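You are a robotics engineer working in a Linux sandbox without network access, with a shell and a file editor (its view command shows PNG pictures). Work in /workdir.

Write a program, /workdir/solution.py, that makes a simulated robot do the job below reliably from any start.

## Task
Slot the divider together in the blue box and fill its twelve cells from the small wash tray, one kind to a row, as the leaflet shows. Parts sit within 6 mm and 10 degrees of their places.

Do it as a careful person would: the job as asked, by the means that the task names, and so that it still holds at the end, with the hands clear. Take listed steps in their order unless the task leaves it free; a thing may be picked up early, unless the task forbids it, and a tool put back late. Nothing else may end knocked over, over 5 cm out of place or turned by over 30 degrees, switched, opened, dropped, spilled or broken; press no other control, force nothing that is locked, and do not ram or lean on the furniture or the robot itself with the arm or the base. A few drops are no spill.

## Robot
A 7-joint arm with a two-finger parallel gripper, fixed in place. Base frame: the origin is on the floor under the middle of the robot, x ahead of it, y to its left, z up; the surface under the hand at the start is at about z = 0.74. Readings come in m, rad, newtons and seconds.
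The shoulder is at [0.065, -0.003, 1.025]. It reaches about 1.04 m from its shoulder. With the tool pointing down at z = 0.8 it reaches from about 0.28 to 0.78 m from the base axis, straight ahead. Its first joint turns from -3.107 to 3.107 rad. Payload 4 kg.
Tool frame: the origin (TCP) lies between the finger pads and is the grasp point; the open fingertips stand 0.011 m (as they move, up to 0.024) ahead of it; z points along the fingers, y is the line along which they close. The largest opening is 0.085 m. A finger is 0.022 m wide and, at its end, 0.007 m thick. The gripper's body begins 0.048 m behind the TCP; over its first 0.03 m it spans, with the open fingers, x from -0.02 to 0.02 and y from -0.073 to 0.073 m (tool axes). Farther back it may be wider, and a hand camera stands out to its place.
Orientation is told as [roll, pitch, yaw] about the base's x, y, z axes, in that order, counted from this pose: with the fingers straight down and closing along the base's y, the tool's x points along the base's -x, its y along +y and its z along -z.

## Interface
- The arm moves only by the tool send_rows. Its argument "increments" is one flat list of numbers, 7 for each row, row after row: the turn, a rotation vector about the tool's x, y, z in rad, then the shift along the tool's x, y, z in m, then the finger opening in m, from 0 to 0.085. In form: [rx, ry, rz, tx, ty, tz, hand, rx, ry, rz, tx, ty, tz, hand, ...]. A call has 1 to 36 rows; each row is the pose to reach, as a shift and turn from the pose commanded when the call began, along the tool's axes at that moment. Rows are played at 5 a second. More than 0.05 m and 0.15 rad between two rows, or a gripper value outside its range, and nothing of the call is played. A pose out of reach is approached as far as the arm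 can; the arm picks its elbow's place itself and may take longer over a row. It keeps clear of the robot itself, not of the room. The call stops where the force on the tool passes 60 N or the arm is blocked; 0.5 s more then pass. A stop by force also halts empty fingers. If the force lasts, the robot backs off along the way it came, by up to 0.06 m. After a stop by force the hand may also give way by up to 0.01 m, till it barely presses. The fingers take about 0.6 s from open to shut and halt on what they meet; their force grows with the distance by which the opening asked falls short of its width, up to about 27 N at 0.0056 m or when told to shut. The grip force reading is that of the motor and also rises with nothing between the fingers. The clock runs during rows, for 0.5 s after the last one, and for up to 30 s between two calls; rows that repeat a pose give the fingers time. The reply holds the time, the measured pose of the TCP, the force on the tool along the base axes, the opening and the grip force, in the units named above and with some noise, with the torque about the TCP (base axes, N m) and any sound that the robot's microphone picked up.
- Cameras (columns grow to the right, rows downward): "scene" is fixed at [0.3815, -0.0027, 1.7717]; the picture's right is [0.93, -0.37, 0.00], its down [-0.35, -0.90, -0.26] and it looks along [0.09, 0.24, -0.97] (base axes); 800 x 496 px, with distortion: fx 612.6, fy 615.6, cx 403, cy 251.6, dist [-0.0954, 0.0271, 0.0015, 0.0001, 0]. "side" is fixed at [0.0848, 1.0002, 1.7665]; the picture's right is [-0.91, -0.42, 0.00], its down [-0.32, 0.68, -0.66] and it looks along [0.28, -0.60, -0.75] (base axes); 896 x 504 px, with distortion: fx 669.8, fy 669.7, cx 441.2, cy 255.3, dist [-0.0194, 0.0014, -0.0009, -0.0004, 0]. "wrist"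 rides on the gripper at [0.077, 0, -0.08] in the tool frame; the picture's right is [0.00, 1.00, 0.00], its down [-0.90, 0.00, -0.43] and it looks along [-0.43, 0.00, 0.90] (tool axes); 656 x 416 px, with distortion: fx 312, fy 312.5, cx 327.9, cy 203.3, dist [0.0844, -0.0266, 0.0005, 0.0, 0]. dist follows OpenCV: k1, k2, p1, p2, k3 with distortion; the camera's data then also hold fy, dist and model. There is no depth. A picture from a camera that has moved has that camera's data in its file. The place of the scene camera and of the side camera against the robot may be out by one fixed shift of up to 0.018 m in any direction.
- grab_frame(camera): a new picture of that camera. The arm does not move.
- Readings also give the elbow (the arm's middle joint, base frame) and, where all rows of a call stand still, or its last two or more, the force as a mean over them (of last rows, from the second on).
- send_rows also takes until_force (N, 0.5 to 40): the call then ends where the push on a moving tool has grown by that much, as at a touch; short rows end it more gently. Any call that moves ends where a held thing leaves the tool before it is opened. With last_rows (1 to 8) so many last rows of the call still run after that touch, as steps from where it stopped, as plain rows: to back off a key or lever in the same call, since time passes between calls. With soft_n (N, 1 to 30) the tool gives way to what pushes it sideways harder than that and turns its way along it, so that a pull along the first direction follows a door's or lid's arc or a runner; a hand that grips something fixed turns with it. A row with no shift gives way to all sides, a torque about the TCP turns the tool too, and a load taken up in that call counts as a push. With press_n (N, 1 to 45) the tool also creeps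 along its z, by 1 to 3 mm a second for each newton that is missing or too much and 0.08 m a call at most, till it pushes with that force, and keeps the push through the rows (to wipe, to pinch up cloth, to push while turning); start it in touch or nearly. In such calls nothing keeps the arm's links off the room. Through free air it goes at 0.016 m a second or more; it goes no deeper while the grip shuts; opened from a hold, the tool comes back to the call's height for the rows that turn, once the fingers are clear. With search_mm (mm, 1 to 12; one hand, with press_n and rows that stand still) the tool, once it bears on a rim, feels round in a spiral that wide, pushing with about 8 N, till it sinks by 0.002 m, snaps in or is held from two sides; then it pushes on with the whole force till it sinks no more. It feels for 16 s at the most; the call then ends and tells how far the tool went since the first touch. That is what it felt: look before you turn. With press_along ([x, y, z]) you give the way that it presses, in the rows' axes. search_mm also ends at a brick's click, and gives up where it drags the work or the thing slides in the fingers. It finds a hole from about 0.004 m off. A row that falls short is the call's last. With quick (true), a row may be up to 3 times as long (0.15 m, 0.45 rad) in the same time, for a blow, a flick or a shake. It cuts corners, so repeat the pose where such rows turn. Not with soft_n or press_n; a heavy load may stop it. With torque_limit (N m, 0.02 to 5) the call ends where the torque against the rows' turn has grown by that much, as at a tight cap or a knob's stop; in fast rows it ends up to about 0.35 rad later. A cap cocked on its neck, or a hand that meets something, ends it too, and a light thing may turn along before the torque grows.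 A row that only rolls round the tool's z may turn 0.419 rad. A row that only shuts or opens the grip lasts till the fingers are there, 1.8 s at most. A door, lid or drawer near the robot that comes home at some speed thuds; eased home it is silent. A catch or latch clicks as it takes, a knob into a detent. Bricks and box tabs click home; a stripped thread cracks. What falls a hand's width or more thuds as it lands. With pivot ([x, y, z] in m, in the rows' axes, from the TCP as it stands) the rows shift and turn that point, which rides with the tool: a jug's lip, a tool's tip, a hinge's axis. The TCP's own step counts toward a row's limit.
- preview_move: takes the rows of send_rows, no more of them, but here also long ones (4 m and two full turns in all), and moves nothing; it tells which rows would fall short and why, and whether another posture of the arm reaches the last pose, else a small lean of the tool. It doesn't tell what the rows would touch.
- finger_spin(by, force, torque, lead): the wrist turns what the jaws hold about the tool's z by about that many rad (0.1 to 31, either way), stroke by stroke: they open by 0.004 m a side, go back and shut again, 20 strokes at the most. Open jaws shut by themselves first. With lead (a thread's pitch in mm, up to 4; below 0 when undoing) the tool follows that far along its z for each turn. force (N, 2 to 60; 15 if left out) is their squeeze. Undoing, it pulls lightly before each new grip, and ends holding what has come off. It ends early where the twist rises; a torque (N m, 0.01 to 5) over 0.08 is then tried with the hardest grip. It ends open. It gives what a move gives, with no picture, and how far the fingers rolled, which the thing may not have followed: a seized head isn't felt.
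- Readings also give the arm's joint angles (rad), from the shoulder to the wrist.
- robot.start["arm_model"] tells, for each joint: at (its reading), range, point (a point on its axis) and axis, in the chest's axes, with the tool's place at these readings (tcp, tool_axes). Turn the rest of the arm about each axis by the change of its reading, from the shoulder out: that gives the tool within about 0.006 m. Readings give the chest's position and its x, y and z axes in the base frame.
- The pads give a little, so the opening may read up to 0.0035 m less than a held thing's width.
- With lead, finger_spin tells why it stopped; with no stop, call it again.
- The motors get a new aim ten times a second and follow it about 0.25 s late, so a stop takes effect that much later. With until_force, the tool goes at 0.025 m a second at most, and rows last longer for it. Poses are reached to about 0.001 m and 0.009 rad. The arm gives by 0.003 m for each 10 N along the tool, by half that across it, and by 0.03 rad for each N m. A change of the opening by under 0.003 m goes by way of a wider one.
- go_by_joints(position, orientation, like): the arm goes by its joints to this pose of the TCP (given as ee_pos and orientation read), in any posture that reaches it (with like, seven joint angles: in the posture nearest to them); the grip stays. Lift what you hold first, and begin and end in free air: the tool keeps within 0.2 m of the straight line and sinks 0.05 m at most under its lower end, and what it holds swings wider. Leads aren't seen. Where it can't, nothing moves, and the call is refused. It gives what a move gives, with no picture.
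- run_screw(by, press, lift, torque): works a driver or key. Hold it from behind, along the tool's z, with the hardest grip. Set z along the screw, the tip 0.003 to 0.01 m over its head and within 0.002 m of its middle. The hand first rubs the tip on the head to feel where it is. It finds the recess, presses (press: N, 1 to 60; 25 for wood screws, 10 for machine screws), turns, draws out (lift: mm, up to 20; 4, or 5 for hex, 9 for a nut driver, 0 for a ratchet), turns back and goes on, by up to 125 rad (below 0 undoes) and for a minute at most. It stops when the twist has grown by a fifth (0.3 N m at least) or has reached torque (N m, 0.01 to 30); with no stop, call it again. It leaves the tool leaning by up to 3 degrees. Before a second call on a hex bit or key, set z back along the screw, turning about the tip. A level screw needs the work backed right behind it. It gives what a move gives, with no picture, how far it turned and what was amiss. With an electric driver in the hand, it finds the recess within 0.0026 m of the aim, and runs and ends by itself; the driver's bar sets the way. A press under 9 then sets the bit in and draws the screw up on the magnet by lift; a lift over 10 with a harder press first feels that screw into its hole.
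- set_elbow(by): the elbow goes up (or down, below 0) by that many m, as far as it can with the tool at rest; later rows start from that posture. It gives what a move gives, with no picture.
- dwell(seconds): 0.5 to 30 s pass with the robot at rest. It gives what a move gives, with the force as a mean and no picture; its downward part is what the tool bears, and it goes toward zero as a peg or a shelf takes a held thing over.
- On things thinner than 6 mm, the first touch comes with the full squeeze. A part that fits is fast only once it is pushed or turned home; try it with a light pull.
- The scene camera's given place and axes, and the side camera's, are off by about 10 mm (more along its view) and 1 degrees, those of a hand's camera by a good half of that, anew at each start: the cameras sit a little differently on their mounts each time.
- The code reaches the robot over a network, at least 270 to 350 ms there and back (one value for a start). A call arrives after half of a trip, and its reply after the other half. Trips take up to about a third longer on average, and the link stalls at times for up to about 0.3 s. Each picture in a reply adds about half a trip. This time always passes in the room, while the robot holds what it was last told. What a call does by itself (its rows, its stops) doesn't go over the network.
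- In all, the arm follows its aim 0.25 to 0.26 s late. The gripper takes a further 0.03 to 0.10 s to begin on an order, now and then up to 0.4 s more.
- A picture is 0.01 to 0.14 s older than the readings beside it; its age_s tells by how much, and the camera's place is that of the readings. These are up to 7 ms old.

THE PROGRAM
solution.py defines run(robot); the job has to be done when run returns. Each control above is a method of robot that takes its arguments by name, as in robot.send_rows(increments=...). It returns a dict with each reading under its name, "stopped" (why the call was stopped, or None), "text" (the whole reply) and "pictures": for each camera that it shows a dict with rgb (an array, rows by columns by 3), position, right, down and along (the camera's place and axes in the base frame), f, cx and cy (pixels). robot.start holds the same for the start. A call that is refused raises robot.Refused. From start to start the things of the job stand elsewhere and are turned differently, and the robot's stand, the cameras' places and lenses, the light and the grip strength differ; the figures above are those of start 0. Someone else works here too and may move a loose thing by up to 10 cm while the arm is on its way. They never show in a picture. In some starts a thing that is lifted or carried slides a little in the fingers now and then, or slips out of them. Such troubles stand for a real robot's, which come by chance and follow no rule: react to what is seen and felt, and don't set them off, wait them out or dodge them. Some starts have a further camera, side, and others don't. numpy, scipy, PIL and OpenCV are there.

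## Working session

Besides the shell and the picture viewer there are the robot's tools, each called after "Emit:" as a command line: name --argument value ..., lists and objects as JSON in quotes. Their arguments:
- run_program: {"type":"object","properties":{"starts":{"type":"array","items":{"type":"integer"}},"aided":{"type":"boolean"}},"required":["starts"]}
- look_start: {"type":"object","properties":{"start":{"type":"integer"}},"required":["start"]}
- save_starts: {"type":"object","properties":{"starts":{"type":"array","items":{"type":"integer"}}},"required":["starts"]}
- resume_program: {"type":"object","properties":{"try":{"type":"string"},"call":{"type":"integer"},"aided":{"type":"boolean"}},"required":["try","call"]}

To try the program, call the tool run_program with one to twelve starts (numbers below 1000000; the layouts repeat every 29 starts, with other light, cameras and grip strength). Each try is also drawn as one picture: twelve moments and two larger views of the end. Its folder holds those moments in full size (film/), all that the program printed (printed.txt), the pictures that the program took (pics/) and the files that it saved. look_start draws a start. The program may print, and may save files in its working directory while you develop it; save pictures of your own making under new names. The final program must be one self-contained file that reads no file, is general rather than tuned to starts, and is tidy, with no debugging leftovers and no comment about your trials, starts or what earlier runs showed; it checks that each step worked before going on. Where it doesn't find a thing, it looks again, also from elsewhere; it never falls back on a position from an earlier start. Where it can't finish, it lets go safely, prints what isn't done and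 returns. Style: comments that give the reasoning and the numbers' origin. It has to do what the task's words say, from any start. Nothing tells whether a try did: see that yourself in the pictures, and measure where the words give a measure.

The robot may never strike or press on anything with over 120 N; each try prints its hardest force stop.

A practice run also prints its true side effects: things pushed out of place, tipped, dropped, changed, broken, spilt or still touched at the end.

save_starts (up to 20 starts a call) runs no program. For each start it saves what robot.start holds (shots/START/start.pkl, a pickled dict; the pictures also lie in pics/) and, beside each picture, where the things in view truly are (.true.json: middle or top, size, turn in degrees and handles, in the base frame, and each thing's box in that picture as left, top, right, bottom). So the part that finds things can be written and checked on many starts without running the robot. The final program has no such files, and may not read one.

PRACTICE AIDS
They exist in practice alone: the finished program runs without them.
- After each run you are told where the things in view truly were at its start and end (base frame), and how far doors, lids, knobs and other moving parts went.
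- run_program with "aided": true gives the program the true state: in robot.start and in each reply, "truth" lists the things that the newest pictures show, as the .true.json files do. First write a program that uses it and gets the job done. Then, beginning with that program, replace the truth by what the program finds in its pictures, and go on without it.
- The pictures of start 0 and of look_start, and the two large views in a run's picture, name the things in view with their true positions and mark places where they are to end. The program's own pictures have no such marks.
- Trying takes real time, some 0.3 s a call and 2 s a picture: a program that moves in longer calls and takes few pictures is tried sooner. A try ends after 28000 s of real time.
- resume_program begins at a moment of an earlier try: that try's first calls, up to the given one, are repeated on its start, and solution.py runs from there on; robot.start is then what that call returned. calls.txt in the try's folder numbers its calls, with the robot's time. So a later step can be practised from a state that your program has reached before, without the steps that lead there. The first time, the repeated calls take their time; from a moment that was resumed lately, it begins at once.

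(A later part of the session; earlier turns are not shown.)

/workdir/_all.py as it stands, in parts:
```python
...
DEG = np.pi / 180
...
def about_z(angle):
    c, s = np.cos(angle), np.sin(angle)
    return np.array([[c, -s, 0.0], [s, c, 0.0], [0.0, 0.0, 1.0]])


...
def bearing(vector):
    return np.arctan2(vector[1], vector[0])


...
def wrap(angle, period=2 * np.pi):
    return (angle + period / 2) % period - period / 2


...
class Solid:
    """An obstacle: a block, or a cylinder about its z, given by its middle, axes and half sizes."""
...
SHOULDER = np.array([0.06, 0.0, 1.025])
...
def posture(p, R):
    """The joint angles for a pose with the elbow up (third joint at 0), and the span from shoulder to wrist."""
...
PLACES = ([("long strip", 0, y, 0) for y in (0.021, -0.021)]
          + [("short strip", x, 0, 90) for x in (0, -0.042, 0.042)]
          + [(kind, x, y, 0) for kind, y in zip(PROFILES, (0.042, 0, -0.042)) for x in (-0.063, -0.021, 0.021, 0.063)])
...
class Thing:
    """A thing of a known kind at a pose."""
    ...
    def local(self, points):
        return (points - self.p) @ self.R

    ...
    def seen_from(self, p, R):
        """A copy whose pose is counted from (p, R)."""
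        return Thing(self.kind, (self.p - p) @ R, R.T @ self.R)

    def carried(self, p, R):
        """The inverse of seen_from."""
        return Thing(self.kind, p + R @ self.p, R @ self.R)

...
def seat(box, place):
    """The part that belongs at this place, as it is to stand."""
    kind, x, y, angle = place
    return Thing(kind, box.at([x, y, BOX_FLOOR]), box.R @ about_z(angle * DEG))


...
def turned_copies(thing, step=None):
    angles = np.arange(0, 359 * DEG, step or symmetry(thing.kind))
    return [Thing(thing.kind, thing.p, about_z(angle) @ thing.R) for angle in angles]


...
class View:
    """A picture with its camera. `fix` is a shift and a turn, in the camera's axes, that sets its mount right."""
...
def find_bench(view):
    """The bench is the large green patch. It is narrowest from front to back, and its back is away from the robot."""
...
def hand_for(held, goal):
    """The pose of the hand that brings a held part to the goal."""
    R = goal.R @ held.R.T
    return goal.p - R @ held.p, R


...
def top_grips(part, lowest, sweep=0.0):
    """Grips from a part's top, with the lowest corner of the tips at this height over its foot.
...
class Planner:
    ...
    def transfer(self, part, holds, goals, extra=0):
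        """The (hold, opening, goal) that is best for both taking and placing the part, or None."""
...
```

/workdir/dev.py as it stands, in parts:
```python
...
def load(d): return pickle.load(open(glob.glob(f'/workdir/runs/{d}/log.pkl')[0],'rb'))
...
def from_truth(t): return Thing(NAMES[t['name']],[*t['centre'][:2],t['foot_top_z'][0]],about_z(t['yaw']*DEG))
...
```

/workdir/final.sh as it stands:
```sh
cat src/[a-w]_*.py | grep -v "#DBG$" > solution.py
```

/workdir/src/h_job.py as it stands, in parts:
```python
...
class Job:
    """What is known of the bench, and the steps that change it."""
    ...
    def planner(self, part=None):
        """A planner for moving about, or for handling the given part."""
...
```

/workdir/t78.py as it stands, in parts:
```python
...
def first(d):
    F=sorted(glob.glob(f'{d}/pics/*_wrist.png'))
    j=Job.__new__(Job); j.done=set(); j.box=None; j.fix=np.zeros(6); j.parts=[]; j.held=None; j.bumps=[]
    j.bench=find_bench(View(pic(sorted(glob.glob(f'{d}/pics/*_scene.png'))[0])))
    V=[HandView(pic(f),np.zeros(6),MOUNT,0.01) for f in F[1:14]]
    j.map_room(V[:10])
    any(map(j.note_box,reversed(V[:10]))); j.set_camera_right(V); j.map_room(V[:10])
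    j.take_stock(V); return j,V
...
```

```bash
cd /workdir && cat > t81.py <<'E'
from t78 import *
# boards per layout in the bench frame, from earlier tries
def boards_of(d):
    try:
        with contextlib.redirect_stdout(io.StringIO()):
            j,V=first(d)
    except Exception as e: return None
    n=int(d.split('start')[1])
    L=lambda t:(t.kind,)+ (lambda s:(s.p,s.R))(t.seen_from(j.box.p,j.box.R))
    return n,dict(bench=L(j.bench),boards=[L(b) for b in j.boards],parts=[L(p) for p in j.parts],yaw=j.box.yaw,p=j.box.p)
if __name__=='__main__':
    D={}
    for d in sorted(glob.glob('runs/03[4-9]_*')+glob.glob('runs/040_*')):
        if len(glob.glob(d+'/pics/*wrist.png'))>40: D[int(d.split('start')[1])%29]=d
    print(sorted(D))
    with Pool(2) as p: R=[r for r in p.map(boards_of,list(D.values())) if r]
    pickle.dump(dict(R),open('v/layouts.pkl','wb')); print([(n,len(r['parts'])) for n,r in R])
E
time ./py t81.py
```

```text
[0, 1, 2, 3, 4, 5, 6, 7, 8, 9, 10, 11, 12, 13, 14, 15, 16, 17, 18, 19, 20, 21, 22, 23, 24, 25, 26, 27, 28]
[(5810, 17), (2012, 17), (2013, 17), (2014, 17), (2015, 17), (2016, 17), (2017, 17), (4019, 17), (2019, 17), (2020, 17), (2021, 17), (2022, 17), (4003, 17), (4035, 17), (5805, 17), (2023, 17), (2024, 17), (2025, 17), (4027, 17), (2027, 17), (2028, 17), (2029, 17), (4011, 17), (5800, 17), (5802, 17), (5803, 17), (5806, 17), (5807, 17), (5808, 17)]
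real	3m5.483s
user	5m33.150s
sys	0m1.502s
```

```bash
cd /workdir && grep -n "class Clutter" -A62 src/f_find.py; grep -n "    def transfer" -A40 src/g_plan.py
```

```text
204:class Clutter:
205-    """Whatever covers the bench and is not a known thing: chiefly rack and trays, which are about 3 cm high.
206-
207-    `bulk` is all of it, `rims` its edges alone (for reaching into a tray), `room` each cell's distance from it.
208-    """
209-
210-    def __init__(self, bench, views, things):
211-        self.grid = plan_grid(bench)
212-        known = np.zeros(self.grid.shape[:2], np.uint8)
213-        for thing in things:
214-            fill_hull(known, (bench.local(thing.corners())[:, :2] + [PLAN_LENGTH, 0]) / CELL, 1)
215-
216-        def covered(height):
217-            """The cells through which no view sees bare bench at this height, and those that no view shows."""
218-            bare = sightings(views, self.grid + height * UP, "bench").max(0)
219-            mask = ndimage.binary_closing(bare.filled(1) < 0.5, np.ones((4, 4)))
220-            mask = ndimage.binary_fill_holes(mask) & (cv2.dilate(known, np.ones((3, 3))) == 0)
221-            return ndimage.binary_fill_holes(ndimage.binary_opening(mask, np.ones((5, 5)))), np.ma.getmaskarray(bare)
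222-
223-        (low, unseen), (high, _) = covered(0.001), covered(0.024)
224-        self.bulk = Patch(bench, low | high, 0.032)
225-        self.rims = Patch(bench, high & ~ndimage.binary_erosion(high, iterations=3), 0.03)
226-        self.room = ndimage.distance_transform_edt(np.pad(~(low | unseen), 1))[1:-1, 1:-1] * CELL
202:    def transfer(self, part, holds, goals, extra=0):
203-        """The (hold, opening, goal) that is best for both taking and placing the part, or None."""
204-        least, best = np.inf, None
205-        for cost, held, opening in self.picks(part, holds):
206-            if cost + 1.5 > least:  # placing costs about that at the least, so no later grip can win
207-                break
208-            more, goal = self.best_goal(held, goals, extra)
209-            if cost + more < least:
210-                least, best = cost + more, (held, opening, goal)
211-        return best
212-
213-    def free_spots(self):
214-        """The six roomiest spots of bare bench that are in easy reach, 0.33 to 0.73 m from the shoulder."""
215-        grid, room = self.clutter.grid[::4, ::4], self.clutter.room[::4, ::4].copy()
216-        for solid in self.solids[1:]:
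217-            room = np.minimum(room, solid.distance(grid + 0.02 * UP))
218-        room[abs(np.linalg.norm((grid - SHOULDER)[..., :2], axis=2) - 0.53) > 0.2] = 0
219-        spots = []
220-        while len(spots) < 6 and room.max() > 0.03:
221-            spots.append(grid[np.unravel_index(room.argmax(), room.shape)])
222-            room[np.linalg.norm(grid - spots[-1], axis=2) < 0.06] = 0
223-        return spots
224-
225-    def is_free(self, goal):
226-        """Would a part at this goal be clear of its neighbours and of the bench's front edge?"""
227-        return (gap_to(self.everything[1:], goal.points() + 0.017 * UP) > 0.009
228-                and self.bench.local(goal.corners())[:, 1].min() > 0.015)
229-
230-    def on_free_spots(self, thing):
231-        """Copies of a thing that rests on the origin, on every free spot and turned every way."""
232-        return [thing.carried(spot, about_z(yaw * DEG)) for spot in self.free_spots() for yaw in range(0, 360, 30)]
233-
234-    def stands(self, part):
235-        """The ways to stand a part on bare bench.
236-
237-        A fitting topples only past 28 degrees (foot radius 12 mm, mass 22 mm up). So one that is being raised may
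238-        be let go at 15 degrees, which spares the hand that much lean.
239-        """
240-        goals = self.on_free_spots(Thing(part.kind, np.zeros(3), np.eye(3)))
241-        if part.lean > FALLEN and not part.is_strip:
242-            goals += self.on_free_spots(tipped(part, 15 * DEG))
```

```bash
cd /workdir && cat > t82.py <<'E'
from t78 import *
REF={n%29:r for n,r in pickle.load(open('v/layouts.pkl','rb')).items()}
class NoClutter: bulk=Solid(np.array([9.,9,9]),np.eye(3),[.01,.01,.01])
def truth(n):
    T={}
    for f in glob.glob(f'shots/{n}/pics/*.true.json'):
        for t in json.load(open(f))['things']: T[tuple(t['centre'])]=t
    return [from_truth(t) for t in T.values()]
def one(n):
    s=pickle.load(open(f'shots/{n}/start.pkl','rb')); P=truth(n); r=REF[n%29]
    box=[p for p in P if p.kind=='box'][0]; P=[p for p in P if p.kind!='box']
    def fit(b): 
        Q=[Thing(*q).carried(b.p,b.R) for q in r['parts']]
        return np.median([min(np.linalg.norm(p.p-q.p) for q in Q) for p in P]),b,Q
    e,box,Q=min((fit(Thing('box',box.p,about_z(box.yaw+a))) for a in (0,np.pi)),key=lambda x:x[0])
    bench=Thing(*r['bench']).carried(box.p,box.R)
    out=f'{n} L{n%29} match {e*1e3:.0f} '
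    errs=[]
    for c in ('scene','side'):
        b=find_bench(View(s['pictures'][c])); d=bench.local(b.p)[:2]*1e3; errs.append([*d,wrap(b.yaw-bench.yaw)/DEG])
    out+=f'{np.round(errs).astype(int).tolist()} base {bench.local(np.zeros(3))[:2]} {bench.yaw/DEG:.0f}'
    j=Job.__new__(Job); j.done=set(); j.held=None; j.bumps=[]; j.bench=bench; j.clutter=NoClutter
    like=bearing(box.p)-np.pi/2; j.box=Thing('box',box.p,about_z(like+wrap(box.yaw-like,np.pi)))
    j.boards=[Thing(*b).carried(box.p,box.R) for b in r['boards']]
    j.parts=[min(P,key=lambda p:np.linalg.norm(p.p-q.p)) if min(np.linalg.norm(p.p-q.p) for p in P)<.015 else q for q in Q]
    bad=[]; span=0
    for kind in [p[0] for p in PLACES]:
        places=[p for p in PLACES if p[0]==kind and p not in j.done]
        parts=sorted([p for p in j.parts if p.kind==kind],key=lambda p:np.linalg.norm(p.p-SHOULDER))
        seats={g:pl for pl in places for g in turned_copies(seat(j.box,pl))}
        for part in parts:
            pl=j.planner(part)
            plan=next(filter(None,(pl.transfer(part,top_grips(part,l),list(seats)) for l in ((.017,.026) if part.is_strip else (.043,.049)))),None)
            if plan: break
        if plan: j.done.add(seats[plan[2]]); span=max(span,posture(*hand_for(plan[0],part))[1])
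        else: j.done.add(places[0]); bad.append((kind,round(np.linalg.norm((part.p-SHOULDER)[:2]),3)))
        j.parts.remove(part)
    return n,e,errs,span,bad,out
if __name__=='__main__':
    N=[int(a) for a in sys.argv[1:]] or sorted(int(f.split('/')[1]) for f in glob.glob('shots/*/start.pkl'))
    with Pool(2) as p: R=p.map(one,N,1)
    pickle.dump(R,open('v/t82.pkl','wb'))
    for n,e,errs,span,bad,out in R:
        if e>.01 or bad or abs(np.array(errs[0])/[30,30,3]).max()>1 or sys.argv[1:]: print(out,round(span,3),bad)
    E=np.array([r[2] for r in R if r[1]<.01]); print(len(R),E.mean(0),E.std(0),abs(E).max(0))
E
time ./py t82.py 0 7001 7002 5811
```

```text
0 L0 match 1 [[-3, -2, 0], [2, -4, 0]] base [-0.59 -0.34] -45 0.691 []
7001 L12 match 1 [[-4, 5, -1], [-13, 1, 0]] base [-0.54 -0.44] -45 0.676 []
7002 L13 match 2 [[25, 26, 1], [48, 2, 1]] base [-0.53 -0.5 ] -45 0.704 []
5811 L11 match 2 [[-14, -27, 0], [8, -3, 0]] base [-0.39 -0.35] -45 0.668 []
4 [[ 1.2   0.33  0.08]
 [11.17 -0.87  0.14]] [[14.57 18.8   0.76]
 [22.44  2.55  0.37]] [[25.41 27.1   1.35]
 [47.72  4.09  0.56]]
real	0m30.837s
user	0m59.680s
sys	0m0.110s
```

```bash
cd /workdir && nproc && (time ./py t82.py) > v/t82.txt 2>&1; cat v/t82.txt
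```

```text
2
Still running in the background as job /tmp/bash_jobs.1000/7783e3caf943 (pid 15311).
```

```bash
cd /workdir && cat v/t82.txt
```

```text
multiprocessing.pool.RemoteTraceback: 
"""
Traceback (most recent call last):
  File "/workdir/t82.py", line 32, in one
    pl=j.planner(part)
  File "/workdir/_all.py", line 1551, in planner
    solids.append(self.clutter.rims)
                  ^^^^^^^^^^^^^^^^^
AttributeError: type object 'NoClutter' has no attribute 'rims'
"""

The above exception was the direct cause of the following exception:

Traceback (most recent call last):
  File "/workdir/t82.py", line 41, in <module>
    with Pool(2) as p: R=p.map(one,N,1)
                         ~~~~~^^^^^^^^^
AttributeError: type object 'NoClutter' has no attribute 'rims'

real	18m6.266s
user	35m44.609s
sys	0m0.817s
```

```bash
cd /workdir && cat > /tmp/q.py <<'E'
from t78 import *
for n,r in pickle.load(open('v/layouts.pkl','rb')).items():
    L=[(p[0],round(Thing(*p).lean/DEG),p[1]) for p in r['parts'] if Thing(*p).lean>.02]
    if L: print(n,n%29,L)
for f in glob.glob('shots/*/pics/*.true.json'):
    for t in json.load(open(f))['things']:
        if t['tilt']>3 and int(f.split('/')[1])<29 and 'side' in f: print(f,t['name'],t['tilt'],t['centre'])
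E
./py /tmp/q.py
```

```text
5803 3 [('red nipple', 97, array([0.29, 0.11, 0.02]))]
5808 8 [('green coupling', 98, array([ 0.05, -0.15,  0.02]))]
shots/3/pics/000_side.true.json red capped nipple 96 [0.844, 0.329, 0.754]
shots/8/pics/000_side.true.json green collared coupling 98 [0.464, 0.243, 0.754]
```

```bash
cd /workdir && sed -i 's/^class NoClutter: bulk=/class NoClutter: rims=bulk=/' t82.py && sed -i 's/bad.append((kind,round/bad.append((kind,round(part.lean\/DEG),round/' t82.py && sh final.sh && cp solution.py old/solution_043.py && diff old/solution_039.py solution.py
```

```text
344a345
>         """Reach the pose in the modelled posture. False if the robot finds no way there."""
346,347c347,351
<         self.note(self.robot.go_by_joints(position=p.tolist(), orientation=angles.tolist(),
<                                           like=posture(p, R)[0].tolist()))
---
>         try:
>             self.note(self.robot.go_by_joints(position=p.tolist(), orientation=angles.tolist(),
>                                               like=posture(p, R)[0].tolist()))
>         except self.robot.Refused:
>             return False
348a353
>         return True
1570,1572c1575,1577
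<     def home(self):
<         """A pose high over the middle of the work."""
<         return self.planner().viewpoint(*self.overhead(*SURVEY[0]), self.arm.width)
---
>     def homes(self):
>         """Poses high over the work and well away from the side wall."""
>         return (self.planner().viewpoint(*self.overhead(*spot), self.arm.width) for spot in SURVEY if spot[0] < -0.3)
1578c1583,1584
<         self.arm.by_joints(*self.home())
---
>         if not any(self.arm.by_joints(*pose) for pose in self.homes()):
>             self.travel(next(self.homes()))  # by rows, then; an arm that is still tangled tries again from there
2031a2038,2039
>                 if not self.bench:
>                     self.begin()
2061c2069
<             self.travel(self.home())
---
>             self.travel(next(self.homes()))
2067d2074
<         job.begin()
2069c2076
<     except (Trouble, robot.Refused) as trouble:
---
>     except Trouble as trouble:
```

Emit:
run_program --starts '[5811,5812,5813,5814,5815,5816,5818,5819,5820,5821]'

```text
start 5811: the program ran to its end; ended at 831 s after 445 calls; force stops 0; side effects: none; picture: runs/048_start5811/film.png
truly, at the start (base frame, m): blue divider box middle [0.382, 0.438, 0.763], turned -43.0 degrees; long divider strip middle [0.177, 0.643, 0.771], turned -18.0 degrees; long divider strip middle [0.165, 0.607, 0.771], turned -18.0 degrees; short divider strip middle [0.153, 0.571, 0.771], turned -18.0 degrees; short divider strip middle [0.141, 0.535, 0.771], turned -18.0 degrees; short divider strip middle [0.129, 0.499, 0.771], turned -18.0 degrees; brass hose tail middle [0.185, 0.339, 0.77], turned 103.0 degrees; brass hose tail middle [0.331, 0.173, 0.77], turned 79.0 degrees; brass hose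 tail middle [0.369, 0.303, 0.77], turned -32.0 degrees; brass hose tail middle [0.258, 0.406, 0.77], turned -87.0 degrees; red capped nipple middle [0.297, 0.352, 0.769], turned 25.0 degrees; red capped nipple middle [0.552, 0.077, 0.769], turned -31.0 degrees; red capped nipple middle [0.667, 0.332, 0.769], turned 15.0 degrees; red capped nipple middle [0.579, 0.136, 0.769], turned -52.0 degrees; green collared coupling middle [0.679, 0.214, 0.768], turned -76.0 degrees; green collared coupling middle [0.318, 0.275, 0.768], turned 60.0 degrees
truly, at the end (base frame, m): blue divider box middle [0.38, 0.436, 0.763], turned -43.0 degrees; long divider strip middle [0.394, 0.451, 0.765], turned -43.0 degrees; long divider strip middle [0.366, 0.42, 0.765], turned -43.0 degrees; short divider strip middle [0.349, 0.464, 0.765], turned -133.0 degrees; short divider strip middle [0.38, 0.436, 0.765], turned -133.0 degrees; short divider strip middle [0.411, 0.407, 0.765], turned -133.0 degrees; brass hose tail middle [0.423, 0.452, 0.776], turned 76.0 degrees; brass hose tail middle [0.393, 0.481, 0.776], turned 76.0 degrees; brass hose tail middle [0.363, 0.51, 0.776], turned -43.0 degrees; brass hose tail middle [0.454, 0.423, 0.776], turned -103.0 degrees; red capped nipple middle [0.393, 0.421, 0.775], turned 17.0 degrees; red capped nipple middle [0.362, 0.451, 0.775], turned -164.0 degrees; red capped nipple middle [0.426, 0.392, 0.775], turned -44.0 degrees; red capped nipple middle [0.331, 0.479, 0.775], turned -163.0 degrees; green collared coupling middle [0.305, 0.449, 0.774], turned -103.0 degrees; green collared coupling middle [0.367, 0.392, 0.774], turned 76.0 degrees
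The divider and all twelve fittings were seen in their places.

start 5812: the program ran to its end; ended at 935 s after 455 calls; force stops 0; side effects: none; picture: runs/048_start5812/film.png
truly, at the start (base frame, m): blue divider box middle [0.566, 0.414, 0.763], turned -40.0 degrees; long divider strip middle [0.369, 0.555, 0.771], turned -68.0 degrees; long divider strip middle [0.334, 0.541, 0.771], turned -68.0 degrees; short divider strip middle [0.298, 0.527, 0.771], turned -68.0 degrees; short divider strip middle [0.263, 0.513, 0.771], turned -68.0 degrees; short divider strip middle [0.228, 0.498, 0.771], turned -68.0 degrees; brass hose tail middle [0.438, 0.355, 0.77], turned 124.0 degrees; brass hose tail middle [0.758, 0.07, 0.77], turned -153.0 degrees; brass hose tail middle [0.607, 0.071, 0.77], turned -53.0 degrees; brass hose tail middle [0.573, 0.113, 0.77], turned 40.0 degrees; red capped nipple middle [0.784, 0.347, 0.769], turned 35.0 degrees; red capped nipple middle [0.832, 0.131, 0.769], turned -37.0 degrees; red capped nipple middle [0.528, 0.295, 0.769], turned -148.0 degrees; red capped nipple middle [0.869, 0.192, 0.769], turned -124.0 degrees; green collared coupling middle [0.697, 0.154, 0.774], turned -176.0 degrees; green collared coupling middle [0.697, 0.307, 0.774], turned 160.0 degrees
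truly, at the end (base frame, m): blue divider box middle [0.564, 0.414, 0.763], turned -40.0 degrees; long divider strip middle [0.578, 0.43, 0.765], turned 140.0 degrees; long divider strip middle [0.55, 0.398, 0.765], turned 140.0 degrees; short divider strip middle [0.596, 0.387, 0.765], turned -130.0 degrees; short divider strip middle [0.564, 0.414, 0.765], turned -130.0 degrees; short divider strip middle [0.532, 0.441, 0.765], turned -130.0 degrees; brass hose tail middle [0.575, 0.46, 0.776], turned 140.0 degrees; brass hose tail middle [0.541, 0.489, 0.776], turned 19.0 degrees; brass hose tail middle [0.64, 0.407, 0.776], turned -41.0 degrees; brass hose tail middle [0.607, 0.432, 0.776], turned 80.0 degrees; red capped nipple middle [0.611, 0.374, 0.775], turned 20.0 degrees; red capped nipple middle [0.516, 0.455, 0.775], turned -40.0 degrees; red capped nipple middle [0.579, 0.4, 0.775], turned -159.0 degrees; red capped nipple middle [0.549, 0.429, 0.775], turned -100.0 degrees; green collared coupling middle [0.553, 0.37, 0.774], turned -160.0 degrees; green collared coupling middle [0.585, 0.342, 0.774], turned 135.0 degrees
a green coupling slipped from the fingers; looking again
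The divider and all twelve fittings were seen in their places.

start 5813: the program ran to its end; ended at 1064 s after 531 calls; force stops 0; side effects: none; picture: runs/048_start5813/film.png
truly, at the start (base frame, m): blue divider box middle [0.594, 0.431, 0.763], turned -46.0 degrees; long divider strip middle [0.408, 0.582, 0.771], turned -58.0 degrees; long divider strip middle [0.375, 0.562, 0.771], turned -58.0 degrees; short divider strip middle [0.343, 0.542, 0.771], turned -58.0 degrees; short divider strip middle [0.311, 0.522, 0.771], turned -58.0 degrees; short divider strip middle [0.279, 0.502, 0.771], turned -58.0 degrees; brass hose tail middle [0.542, 0.323, 0.77], turned 132.0 degrees; brass hose tail middle [0.507, 0.361, 0.77], turned -38.0 degrees; brass hose tail middle [0.694, 0.153, 0.776], turned 169.0 degrees; brass hose tail middle [0.426, 0.364, 0.77], turned -82.0 degrees; red capped nipple middle [0.798, 0.121, 0.769], turned -34.0 degrees; red capped nipple middle [0.906, 0.343, 0.769], turned 1.0 degrees; red capped nipple middle [0.529, 0.252, 0.769], turned -10.0 degrees; red capped nipple middle [0.735, 0.068, 0.769], turned 79.0 degrees; green collared coupling middle [0.482, 0.291, 0.768], turned -12.0 degrees; green collared coupling middle [0.637, 0.098, 0.768], turned -91.0 degrees
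truly, at the end (base frame, m): blue divider box middle [0.593, 0.431, 0.763], turned -46.0 degrees; long divider strip middle [0.608, 0.446, 0.765], turned 134.0 degrees; long divider strip middle [0.578, 0.417, 0.765], turned 134.0 degrees; short divider strip middle [0.622, 0.402, 0.765], turned -135.0 degrees; short divider strip middle [0.593, 0.431, 0.765], turned -136.0 degrees; short divider strip middle [0.564, 0.462, 0.765], turned -136.0 degrees; brass hose tail middle [0.58, 0.506, 0.776], turned -165.0 degrees; brass hose tail middle [0.608, 0.477, 0.776], turned -48.0 degrees; brass hose tail middle [0.668, 0.416, 0.776], turned -165.0 degrees; brass hose tail middle [0.638, 0.445, 0.776], turned -108.0 degrees; red capped nipple middle [0.609, 0.415, 0.775], turned -51.0 degrees; red capped nipple middle [0.638, 0.388, 0.775], turned 79.0 degrees; red capped nipple middle [0.579, 0.446, 0.775], turned 15.0 degrees; red capped nipple middle [0.548, 0.478, 0.775], turned -106.0 degrees; green collared coupling middle [0.549, 0.418, 0.774], turned 14.0 degrees; green collared coupling middle [0.519, 0.448, 0.774], turned -45.0 degrees
a hose tail slipped from the fingers; looking again
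The divider and all twelve fittings were seen in their places.

start 5814: the program ran to its end; ended at 824 s after 410 calls; force stops 0; side effects: none; picture: runs/048_start5814/film.png
truly, at the start (base frame, m): blue divider box middle [0.548, 0.353, 0.763], turned -41.0 degrees; long divider strip middle [0.369, 0.509, 0.771], turned -47.0 degrees; long divider strip middle [0.341, 0.483, 0.771], turned -47.0 degrees; short divider strip middle [0.313, 0.457, 0.771], turned -47.0 degrees; short divider strip middle [0.285, 0.432, 0.771], turned -47.0 degrees; short divider strip middle [0.257, 0.406, 0.771], turned -47.0 degrees; brass hose tail middle [0.407, 0.293, 0.77], turned -93.0 degrees; brass hose tail middle [0.525, 0.155, 0.77], turned 94.0 degrees; brass hose tail middle [0.908, 0.137, 0.77], turned 23.0 degrees; brass hose tail middle [0.437, 0.178, 0.77], turned 113.0 degrees; red capped nipple middle [0.734, -0.007, 0.769], turned 90.0 degrees; red capped nipple middle [0.508, 0.233, 0.769], turned 95.0 degrees; red capped nipple middle [0.659, 0.198, 0.775], turned 146.0 degrees; red capped nipple middle [0.469, 0.12, 0.769], turned 40.0 degrees; green collared coupling middle [0.598, 0.233, 0.768], turned -42.0 degrees; green collared coupling middle [0.553, 0.047, 0.768], turned -100.0 degrees
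truly, at the end (base frame, m): blue divider box middle [0.549, 0.353, 0.763], turned -42.0 degrees; long divider strip middle [0.562, 0.368, 0.765], turned 138.0 degrees; long divider strip middle [0.535, 0.337, 0.765], turned 138.0 degrees; short divider strip middle [0.58, 0.325, 0.765], turned -132.0 degrees; short divider strip middle [0.548, 0.353, 0.765], turned -132.0 degrees; short divider strip middle [0.517, 0.38, 0.765], turned -132.0 degrees; brass hose tail middle [0.561, 0.398, 0.776], turned -102.0 degrees; brass hose tail middle [0.591, 0.37, 0.776], turned 139.0 degrees; brass hose tail middle [0.531, 0.426, 0.776], turned 18.0 degrees; brass hose tail middle [0.623, 0.343, 0.776], turned 138.0 degrees; red capped nipple middle [0.502, 0.393, 0.775], turned 78.0 degrees; red capped nipple middle [0.563, 0.339, 0.775], turned 77.0 degrees; red capped nipple middle [0.595, 0.311, 0.775], turned 142.0 degrees; red capped nipple middle [0.532, 0.365, 0.775], turned 77.0 degrees; green collared coupling middle [0.474, 0.363, 0.774], turned 18.0 degrees; green collared coupling middle [0.505, 0.336, 0.774], turned -42.0 degrees
The divider and all twelve fittings were seen in their places.

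start 5815: the program ran to its end; ended at 985 s after 502 calls; force stops 0; side effects: none; picture: runs/048_start5815/film.png
truly, at the start (base frame, m): blue divider box middle [0.454, 0.352, 0.763], turned 30.0 degrees; long divider strip middle [0.301, 0.501, 0.771], turned -48.0 degrees; long divider strip middle [0.273, 0.475, 0.771], turned -48.0 degrees; short divider strip middle [0.245, 0.45, 0.771], turned -48.0 degrees; short divider strip middle [0.217, 0.424, 0.771], turned -48.0 degrees; short divider strip middle [0.189, 0.398, 0.771], turned -48.0 degrees; brass hose tail middle [0.356, 0.196, 0.77], turned -156.0 degrees; brass hose tail middle [0.608, -0.05, 0.77], turned -80.0 degrees; brass hose tail middle [0.665, 0.122, 0.776], turned 141.0 degrees; brass hose tail middle [0.433, 0.117, 0.77], turned -95.0 degrees; red capped nipple middle [0.843, 0.155, 0.769], turned 36.0 degrees; red capped nipple middle [0.506, 0.201, 0.769], turned -136.0 degrees; red capped nipple middle [0.341, 0.268, 0.769], turned -40.0 degrees; red capped nipple middle [0.74, 0.064, 0.769], turned 167.0 degrees; green collared coupling middle [0.627, 0.083, 0.774], turned -176.0 degrees; green collared coupling middle [0.495, 0.053, 0.768], turned -101.0 degrees
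truly, at the end (base frame, m): blue divider box middle [0.454, 0.351, 0.763], turned 30.0 degrees; long divider strip middle [0.443, 0.37, 0.765], turned -150.0 degrees; long divider strip middle [0.464, 0.333, 0.765], turned -150.0 degrees; short divider strip middle [0.49, 0.372, 0.765], turned -60.0 degrees; short divider strip middle [0.454, 0.351, 0.765], turned -60.0 degrees; short divider strip middle [0.417, 0.33, 0.765], turned -60.0 degrees; brass hose tail middle [0.414, 0.376, 0.776], turned -93.0 degrees; brass hose tail middle [0.376, 0.357, 0.776], turned 150.0 degrees; brass hose tail middle [0.487, 0.42, 0.776], turned 149.0 degrees; brass hose tail middle [0.451, 0.397, 0.776], turned -91.0 degrees; red capped nipple middle [0.508, 0.384, 0.775], turned -150.0 degrees; red capped nipple middle [0.47, 0.362, 0.775], turned -152.0 degrees; red capped nipple middle [0.436, 0.341, 0.775], turned -32.0 degrees; red capped nipple middle [0.397, 0.321, 0.775], turned 31.0 degrees; green collared coupling middle [0.457, 0.304, 0.774], turned -150.0 degrees; green collared coupling middle [0.42, 0.283, 0.774], turned -33.0 degrees
a green coupling slipped from the fingers; looking again
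The divider and all twelve fittings were seen in their places.

start 5816: the program ran to its end; ended at 948 s after 482 calls; force stops 0; side effects: none; picture: runs/048_start5816/film.png
truly, at the start (base frame, m): blue divider box middle [0.488, 0.473, 0.763], turned 138.0 degrees; long divider strip middle [0.368, 0.627, 0.771], turned -63.0 degrees; long divider strip middle [0.335, 0.609, 0.771], turned -63.0 degrees; short divider strip middle [0.301, 0.592, 0.771], turned -63.0 degrees; short divider strip middle [0.267, 0.574, 0.771], turned -63.0 degrees; short divider strip middle [0.233, 0.557, 0.771], turned -63.0 degrees; brass hose tail middle [0.819, 0.234, 0.77], turned 73.0 degrees; brass hose tail middle [0.512, 0.307, 0.77], turned -16.0 degrees; brass hose tail middle [0.7, 0.228, 0.776], turned 141.0 degrees; brass hose tail middle [0.347, 0.431, 0.77], turned 112.0 degrees; red capped nipple middle [0.877, 0.306, 0.769], turned -72.0 degrees; red capped nipple middle [0.75, 0.164, 0.769], turned -151.0 degrees; red capped nipple middle [0.549, 0.347, 0.769], turned 53.0 degrees; red capped nipple middle [0.73, 0.101, 0.769], turned -48.0 degrees; green collared coupling middle [0.525, 0.136, 0.768], turned -26.0 degrees; green collared coupling middle [0.662, 0.062, 0.768], turned -96.0 degrees
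truly, at the end (base frame, m): blue divider box middle [0.486, 0.474, 0.763], turned 138.0 degrees; long divider strip middle [0.5, 0.489, 0.765], turned 138.0 degrees; long divider strip middle [0.472, 0.458, 0.765], turned 138.0 degrees; short divider strip middle [0.455, 0.502, 0.765], turned -132.0 degrees; short divider strip middle [0.517, 0.446, 0.765], turned -132.0 degrees; short divider strip middle [0.486, 0.474, 0.765], turned -132.0 degrees; brass hose tail middle [0.467, 0.547, 0.776], turned 138.0 degrees; brass hose tail middle [0.498, 0.518, 0.776], turned 18.0 degrees; brass hose tail middle [0.561, 0.463, 0.776], turned 138.0 degrees; brass hose tail middle [0.531, 0.491, 0.776], turned 78.0 degrees; red capped nipple middle [0.44, 0.515, 0.775], turned -102.0 degrees; red capped nipple middle [0.503, 0.46, 0.775], turned 18.0 degrees; red capped nipple middle [0.47, 0.485, 0.775], turned 78.0 degrees; red capped nipple middle [0.532, 0.433, 0.775], turned 137.0 degrees; green collared coupling middle [0.445, 0.456, 0.774], turned 19.0 degrees; green collared coupling middle [0.412, 0.485, 0.774], turned -102.0 degrees
the fingers missed a red nipple; looking again
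The divider and all twelve fittings were seen in their places.

start 5818: the program ran to its end; ended at 1533 s after 705 calls; force stops 0; side effects: none; picture: runs/048_start5818/film.png
truly, at the start (base frame, m): blue divider box middle [0.53, 0.274, 0.763], turned -147.0 degrees; long divider strip middle [0.364, 0.481, 0.771], turned -48.0 degrees; long divider strip middle [0.336, 0.456, 0.771], turned -48.0 degrees; short divider strip middle [0.308, 0.43, 0.771], turned -48.0 degrees; short divider strip middle [0.28, 0.405, 0.771], turned -48.0 degrees; short divider strip middle [0.252, 0.379, 0.771], turned -48.0 degrees; brass hose tail middle [0.754, -0.009, 0.77], turned -162.0 degrees; brass hose tail middle [0.351, 0.265, 0.77], turned 87.0 degrees; brass hose tail middle [0.7, 0.086, 0.776], turned 141.0 degrees; brass hose tail middle [0.342, 0.178, 0.77], turned -165.0 degrees; red capped nipple middle [0.405, 0.144, 0.769], turned -38.0 degrees; red capped nipple middle [0.7, 0.163, 0.775], turned 150.0 degrees; red capped nipple middle [0.77, 0.072, 0.769], turned 13.0 degrees; red capped nipple middle [0.465, 0.102, 0.769], turned 52.0 degrees; green collared coupling middle [0.895, 0.173, 0.768], turned 125.0 degrees; green collared coupling middle [0.8, 0.213, 0.768], turned -101.0 degrees
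truly, at the end (base frame, m): blue divider box middle [0.529, 0.273, 0.763], turned -147.0 degrees; long divider strip middle [0.541, 0.255, 0.765], turned -147.0 degrees; long divider strip middle [0.518, 0.291, 0.765], turned -147.0 degrees; short divider strip middle [0.565, 0.296, 0.765], turned 123.0 degrees; short divider strip middle [0.53, 0.274, 0.765], turned 123.0 degrees; short divider strip middle [0.494, 0.251, 0.765], turned 123.0 degrees; brass hose tail middle [0.569, 0.249, 0.776], turned -87.0 degrees; brass hose tail middle [0.534, 0.225, 0.776], turned 93.0 degrees; brass hose tail middle [0.604, 0.272, 0.776], turned 153.0 degrees; brass hose tail middle [0.498, 0.204, 0.776], turned -149.0 degrees; red capped nipple middle [0.547, 0.282, 0.775], turned -28.0 degrees; red capped nipple middle [0.476, 0.238, 0.775], turned 154.0 degrees; red capped nipple middle [0.582, 0.306, 0.775], turned 92.0 degrees; red capped nipple middle [0.512, 0.262, 0.775], turned 93.0 degrees; green collared coupling middle [0.524, 0.319, 0.774], turned 92.0 degrees; green collared coupling middle [0.561, 0.342, 0.774], turned -88.0 degrees
a hose tail slipped from the fingers; looking again
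a red nipple slipped from the fingers; looking again
the fingers met something beside a red nipple; looking again
The divider and all twelve fittings were seen in their places.

start 5819: the program ran to its end; ended at 1624 s after 798 calls; force stops 0; side effects: none; picture: runs/048_start5819/film.png
truly, at the start (base frame, m): blue divider box middle [0.598, 0.396, 0.763], turned -43.0 degrees; long divider strip middle [0.439, 0.608, 0.771], turned -35.0 degrees; long divider strip middle [0.417, 0.577, 0.771], turned -35.0 degrees; short divider strip middle [0.395, 0.546, 0.771], turned -35.0 degrees; short divider strip middle [0.374, 0.515, 0.771], turned -35.0 degrees; short divider strip middle [0.352, 0.483, 0.771], turned -35.0 degrees; brass hose tail middle [0.507, 0.186, 0.77], turned -59.0 degrees; brass hose tail middle [0.656, 0.195, 0.776], turned 157.0 degrees; brass hose tail middle [0.576, 0.219, 0.77], turned 131.0 degrees; brass hose tail middle [0.506, 0.27, 0.77], turned 62.0 degrees; red capped nipple middle [0.649, 0.024, 0.769], turned -1.0 degrees; red capped nipple middle [0.91, 0.327, 0.769], turned 65.0 degrees; red capped nipple middle [0.722, 0.343, 0.769], turned -169.0 degrees; red capped nipple middle [0.863, 0.103, 0.769], turned 92.0 degrees; green collared coupling middle [0.732, 0.012, 0.768], turned -55.0 degrees; green collared coupling middle [0.733, 0.272, 0.774], turned 160.0 degrees
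truly, at the end (base frame, m): blue divider box middle [0.597, 0.397, 0.763], turned -44.0 degrees; long divider strip middle [0.611, 0.412, 0.765], turned -44.0 degrees; long divider strip middle [0.582, 0.381, 0.765], turned 136.0 degrees; short divider strip middle [0.627, 0.367, 0.765], turned -134.0 degrees; short divider strip middle [0.596, 0.396, 0.765], turned -134.0 degrees; short divider strip middle [0.566, 0.426, 0.765], turned -134.0 degrees; brass hose tail middle [0.611, 0.442, 0.776], turned -45.0 degrees; brass hose tail middle [0.581, 0.47, 0.776], turned -164.0 degrees; brass hose tail middle [0.671, 0.383, 0.776], turned 141.0 degrees; brass hose tail middle [0.64, 0.413, 0.776], turned 77.0 degrees; red capped nipple middle [0.581, 0.41, 0.775], turned 17.0 degrees; red capped nipple middle [0.841, 0.327, 0.755], turned 92.0 degrees; red capped nipple middle [0.612, 0.381, 0.775], turned -164.0 degrees; red capped nipple middle [0.553, 0.441, 0.775], turned 76.0 degrees; green collared coupling middle [0.522, 0.41, 0.774], turned -45.0 degrees; green collared coupling middle [0.613, 0.323, 0.774], turned 136.0 degrees
a red nipple slipped from the fingers; looking again
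a red nipple is missing; looking again
a red nipple is missing; looking again
a red nipple is missing; looking again
a red nipple is missing; looking again
a red nipple is missing; looking again
a red nipple is missing; looking again
a red nipple is missing; looking again
a red nipple is missing; looking again
a red nipple is missing; looking again
a red nipple is missing; looking again
a red nipple is missing; looking again
a red nipple is not where it was; looking again
Not in place: 1 x red nipple

start 5820: the program ran to its end; ended at 786 s after 413 calls; force stops 0; side effects: none; picture: runs/048_start5820/film.png
truly, at the start (base frame, m): blue divider box middle [0.534, 0.386, 0.763], turned -50.0 degrees; long divider strip middle [0.399, 0.562, 0.771], turned -31.0 degrees; long divider strip middle [0.38, 0.53, 0.771], turned -31.0 degrees; short divider strip middle [0.36, 0.497, 0.771], turned -31.0 degrees; short divider strip middle [0.341, 0.464, 0.771], turned -31.0 degrees; short divider strip middle [0.322, 0.432, 0.771], turned -31.0 degrees; brass hose tail middle [0.801, 0.305, 0.77], turned -134.0 degrees; brass hose tail middle [0.33, 0.304, 0.77], turned 66.0 degrees; brass hose tail middle [0.777, 0.097, 0.77], turned 101.0 degrees; brass hose tail middle [0.444, 0.319, 0.77], turned -173.0 degrees; red capped nipple middle [0.497, 0.123, 0.769], turned -58.0 degrees; red capped nipple middle [0.7, 0.233, 0.775], turned 150.0 degrees; red capped nipple middle [0.875, 0.227, 0.769], turned 102.0 degrees; red capped nipple middle [0.543, 0.075, 0.769], turned 108.0 degrees; green collared coupling middle [0.58, 0.041, 0.768], turned -42.0 degrees; green collared coupling middle [0.4, 0.228, 0.768], turned -144.0 degrees
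truly, at the end (base frame, m): blue divider box middle [0.535, 0.388, 0.763], turned -50.0 degrees; long divider strip middle [0.551, 0.401, 0.765], turned 130.0 degrees; long divider strip middle [0.519, 0.374, 0.765], turned -50.0 degrees; short divider strip middle [0.562, 0.355, 0.765], turned 40.0 degrees; short divider strip middle [0.508, 0.42, 0.765], turned 40.0 degrees; short divider strip middle [0.535, 0.388, 0.765], turned 40.0 degrees; brass hose tail middle [0.527, 0.463, 0.776], turned -110.0 degrees; brass hose tail middle [0.58, 0.4, 0.776], turned 10.0 degrees; brass hose tail middle [0.608, 0.368, 0.776], turned -109.0 degrees; brass hose tail middle [0.554, 0.43, 0.776], turned -168.0 degrees; red capped nipple middle [0.547, 0.372, 0.775], turned -49.0 degrees; red capped nipple middle [0.575, 0.34, 0.775], turned 131.0 degrees; red capped nipple middle [0.495, 0.436, 0.775], turned -170.0 degrees; red capped nipple middle [0.52, 0.403, 0.775], turned -170.0 degrees; green collared coupling middle [0.463, 0.41, 0.774], turned -51.0 degrees; green collared coupling middle [0.517, 0.345, 0.774], turned -110.0 degrees
The divider and all twelve fittings were seen in their places.

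start 5821: the program ran to its end; ended at 820 s after 424 calls; force stops 0; side effects: none; picture: runs/048_start5821/film.png
truly, at the start (base frame, m): blue divider box middle [0.432, 0.483, 0.763], turned 150.0 degrees; long divider strip middle [0.326, 0.649, 0.771], turned -68.0 degrees; long divider strip middle [0.291, 0.635, 0.771], turned -68.0 degrees; short divider strip middle [0.256, 0.621, 0.771], turned -68.0 degrees; short divider strip middle [0.22, 0.607, 0.771], turned -68.0 degrees; short divider strip middle [0.185, 0.593, 0.771], turned -68.0 degrees; brass hose tail middle [0.359, 0.348, 0.77], turned 38.0 degrees; brass hose tail middle [0.317, 0.388, 0.77], turned -51.0 degrees; brass hose tail middle [0.665, 0.263, 0.776], turned 141.0 degrees; brass hose tail middle [0.686, 0.2, 0.77], turned 137.0 degrees; red capped nipple middle [0.424, 0.24, 0.769], turned 44.0 degrees; red capped nipple middle [0.828, 0.318, 0.769], turned -173.0 degrees; red capped nipple middle [0.481, 0.208, 0.769], turned -46.0 degrees; red capped nipple middle [0.778, 0.386, 0.769], turned 162.0 degrees; green collared coupling middle [0.745, 0.173, 0.768], turned -135.0 degrees; green collared coupling middle [0.626, 0.378, 0.774], turned 160.0 degrees
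truly, at the end (base frame, m): blue divider box middle [0.433, 0.481, 0.763], turned 150.0 degrees; long divider strip middle [0.443, 0.499, 0.765], turned 150.0 degrees; long divider strip middle [0.422, 0.463, 0.765], turned 150.0 degrees; short divider strip middle [0.469, 0.46, 0.765], turned -120.0 degrees; short divider strip middle [0.433, 0.481, 0.765], turned -120.0 degrees; short divider strip middle [0.397, 0.502, 0.765], turned -120.0 degrees; brass hose tail middle [0.473, 0.506, 0.776], turned 30.0 degrees; brass hose tail middle [0.435, 0.526, 0.776], turned -30.0 degrees; brass hose tail middle [0.51, 0.486, 0.776], turned 149.0 degrees; brass hose tail middle [0.401, 0.548, 0.776], turned -151.0 degrees; red capped nipple middle [0.415, 0.492, 0.775], turned 90.0 degrees; red capped nipple middle [0.379, 0.513, 0.775], turned 150.0 degrees; red capped nipple middle [0.452, 0.47, 0.775], turned -30.0 degrees; red capped nipple middle [0.487, 0.45, 0.775], turned 151.0 degrees; green collared coupling middle [0.357, 0.477, 0.774], turned -90.0 degrees; green collared coupling middle [0.466, 0.413, 0.774], turned 150.0 degrees
The divider and all twelve fittings were seen in their places.
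```

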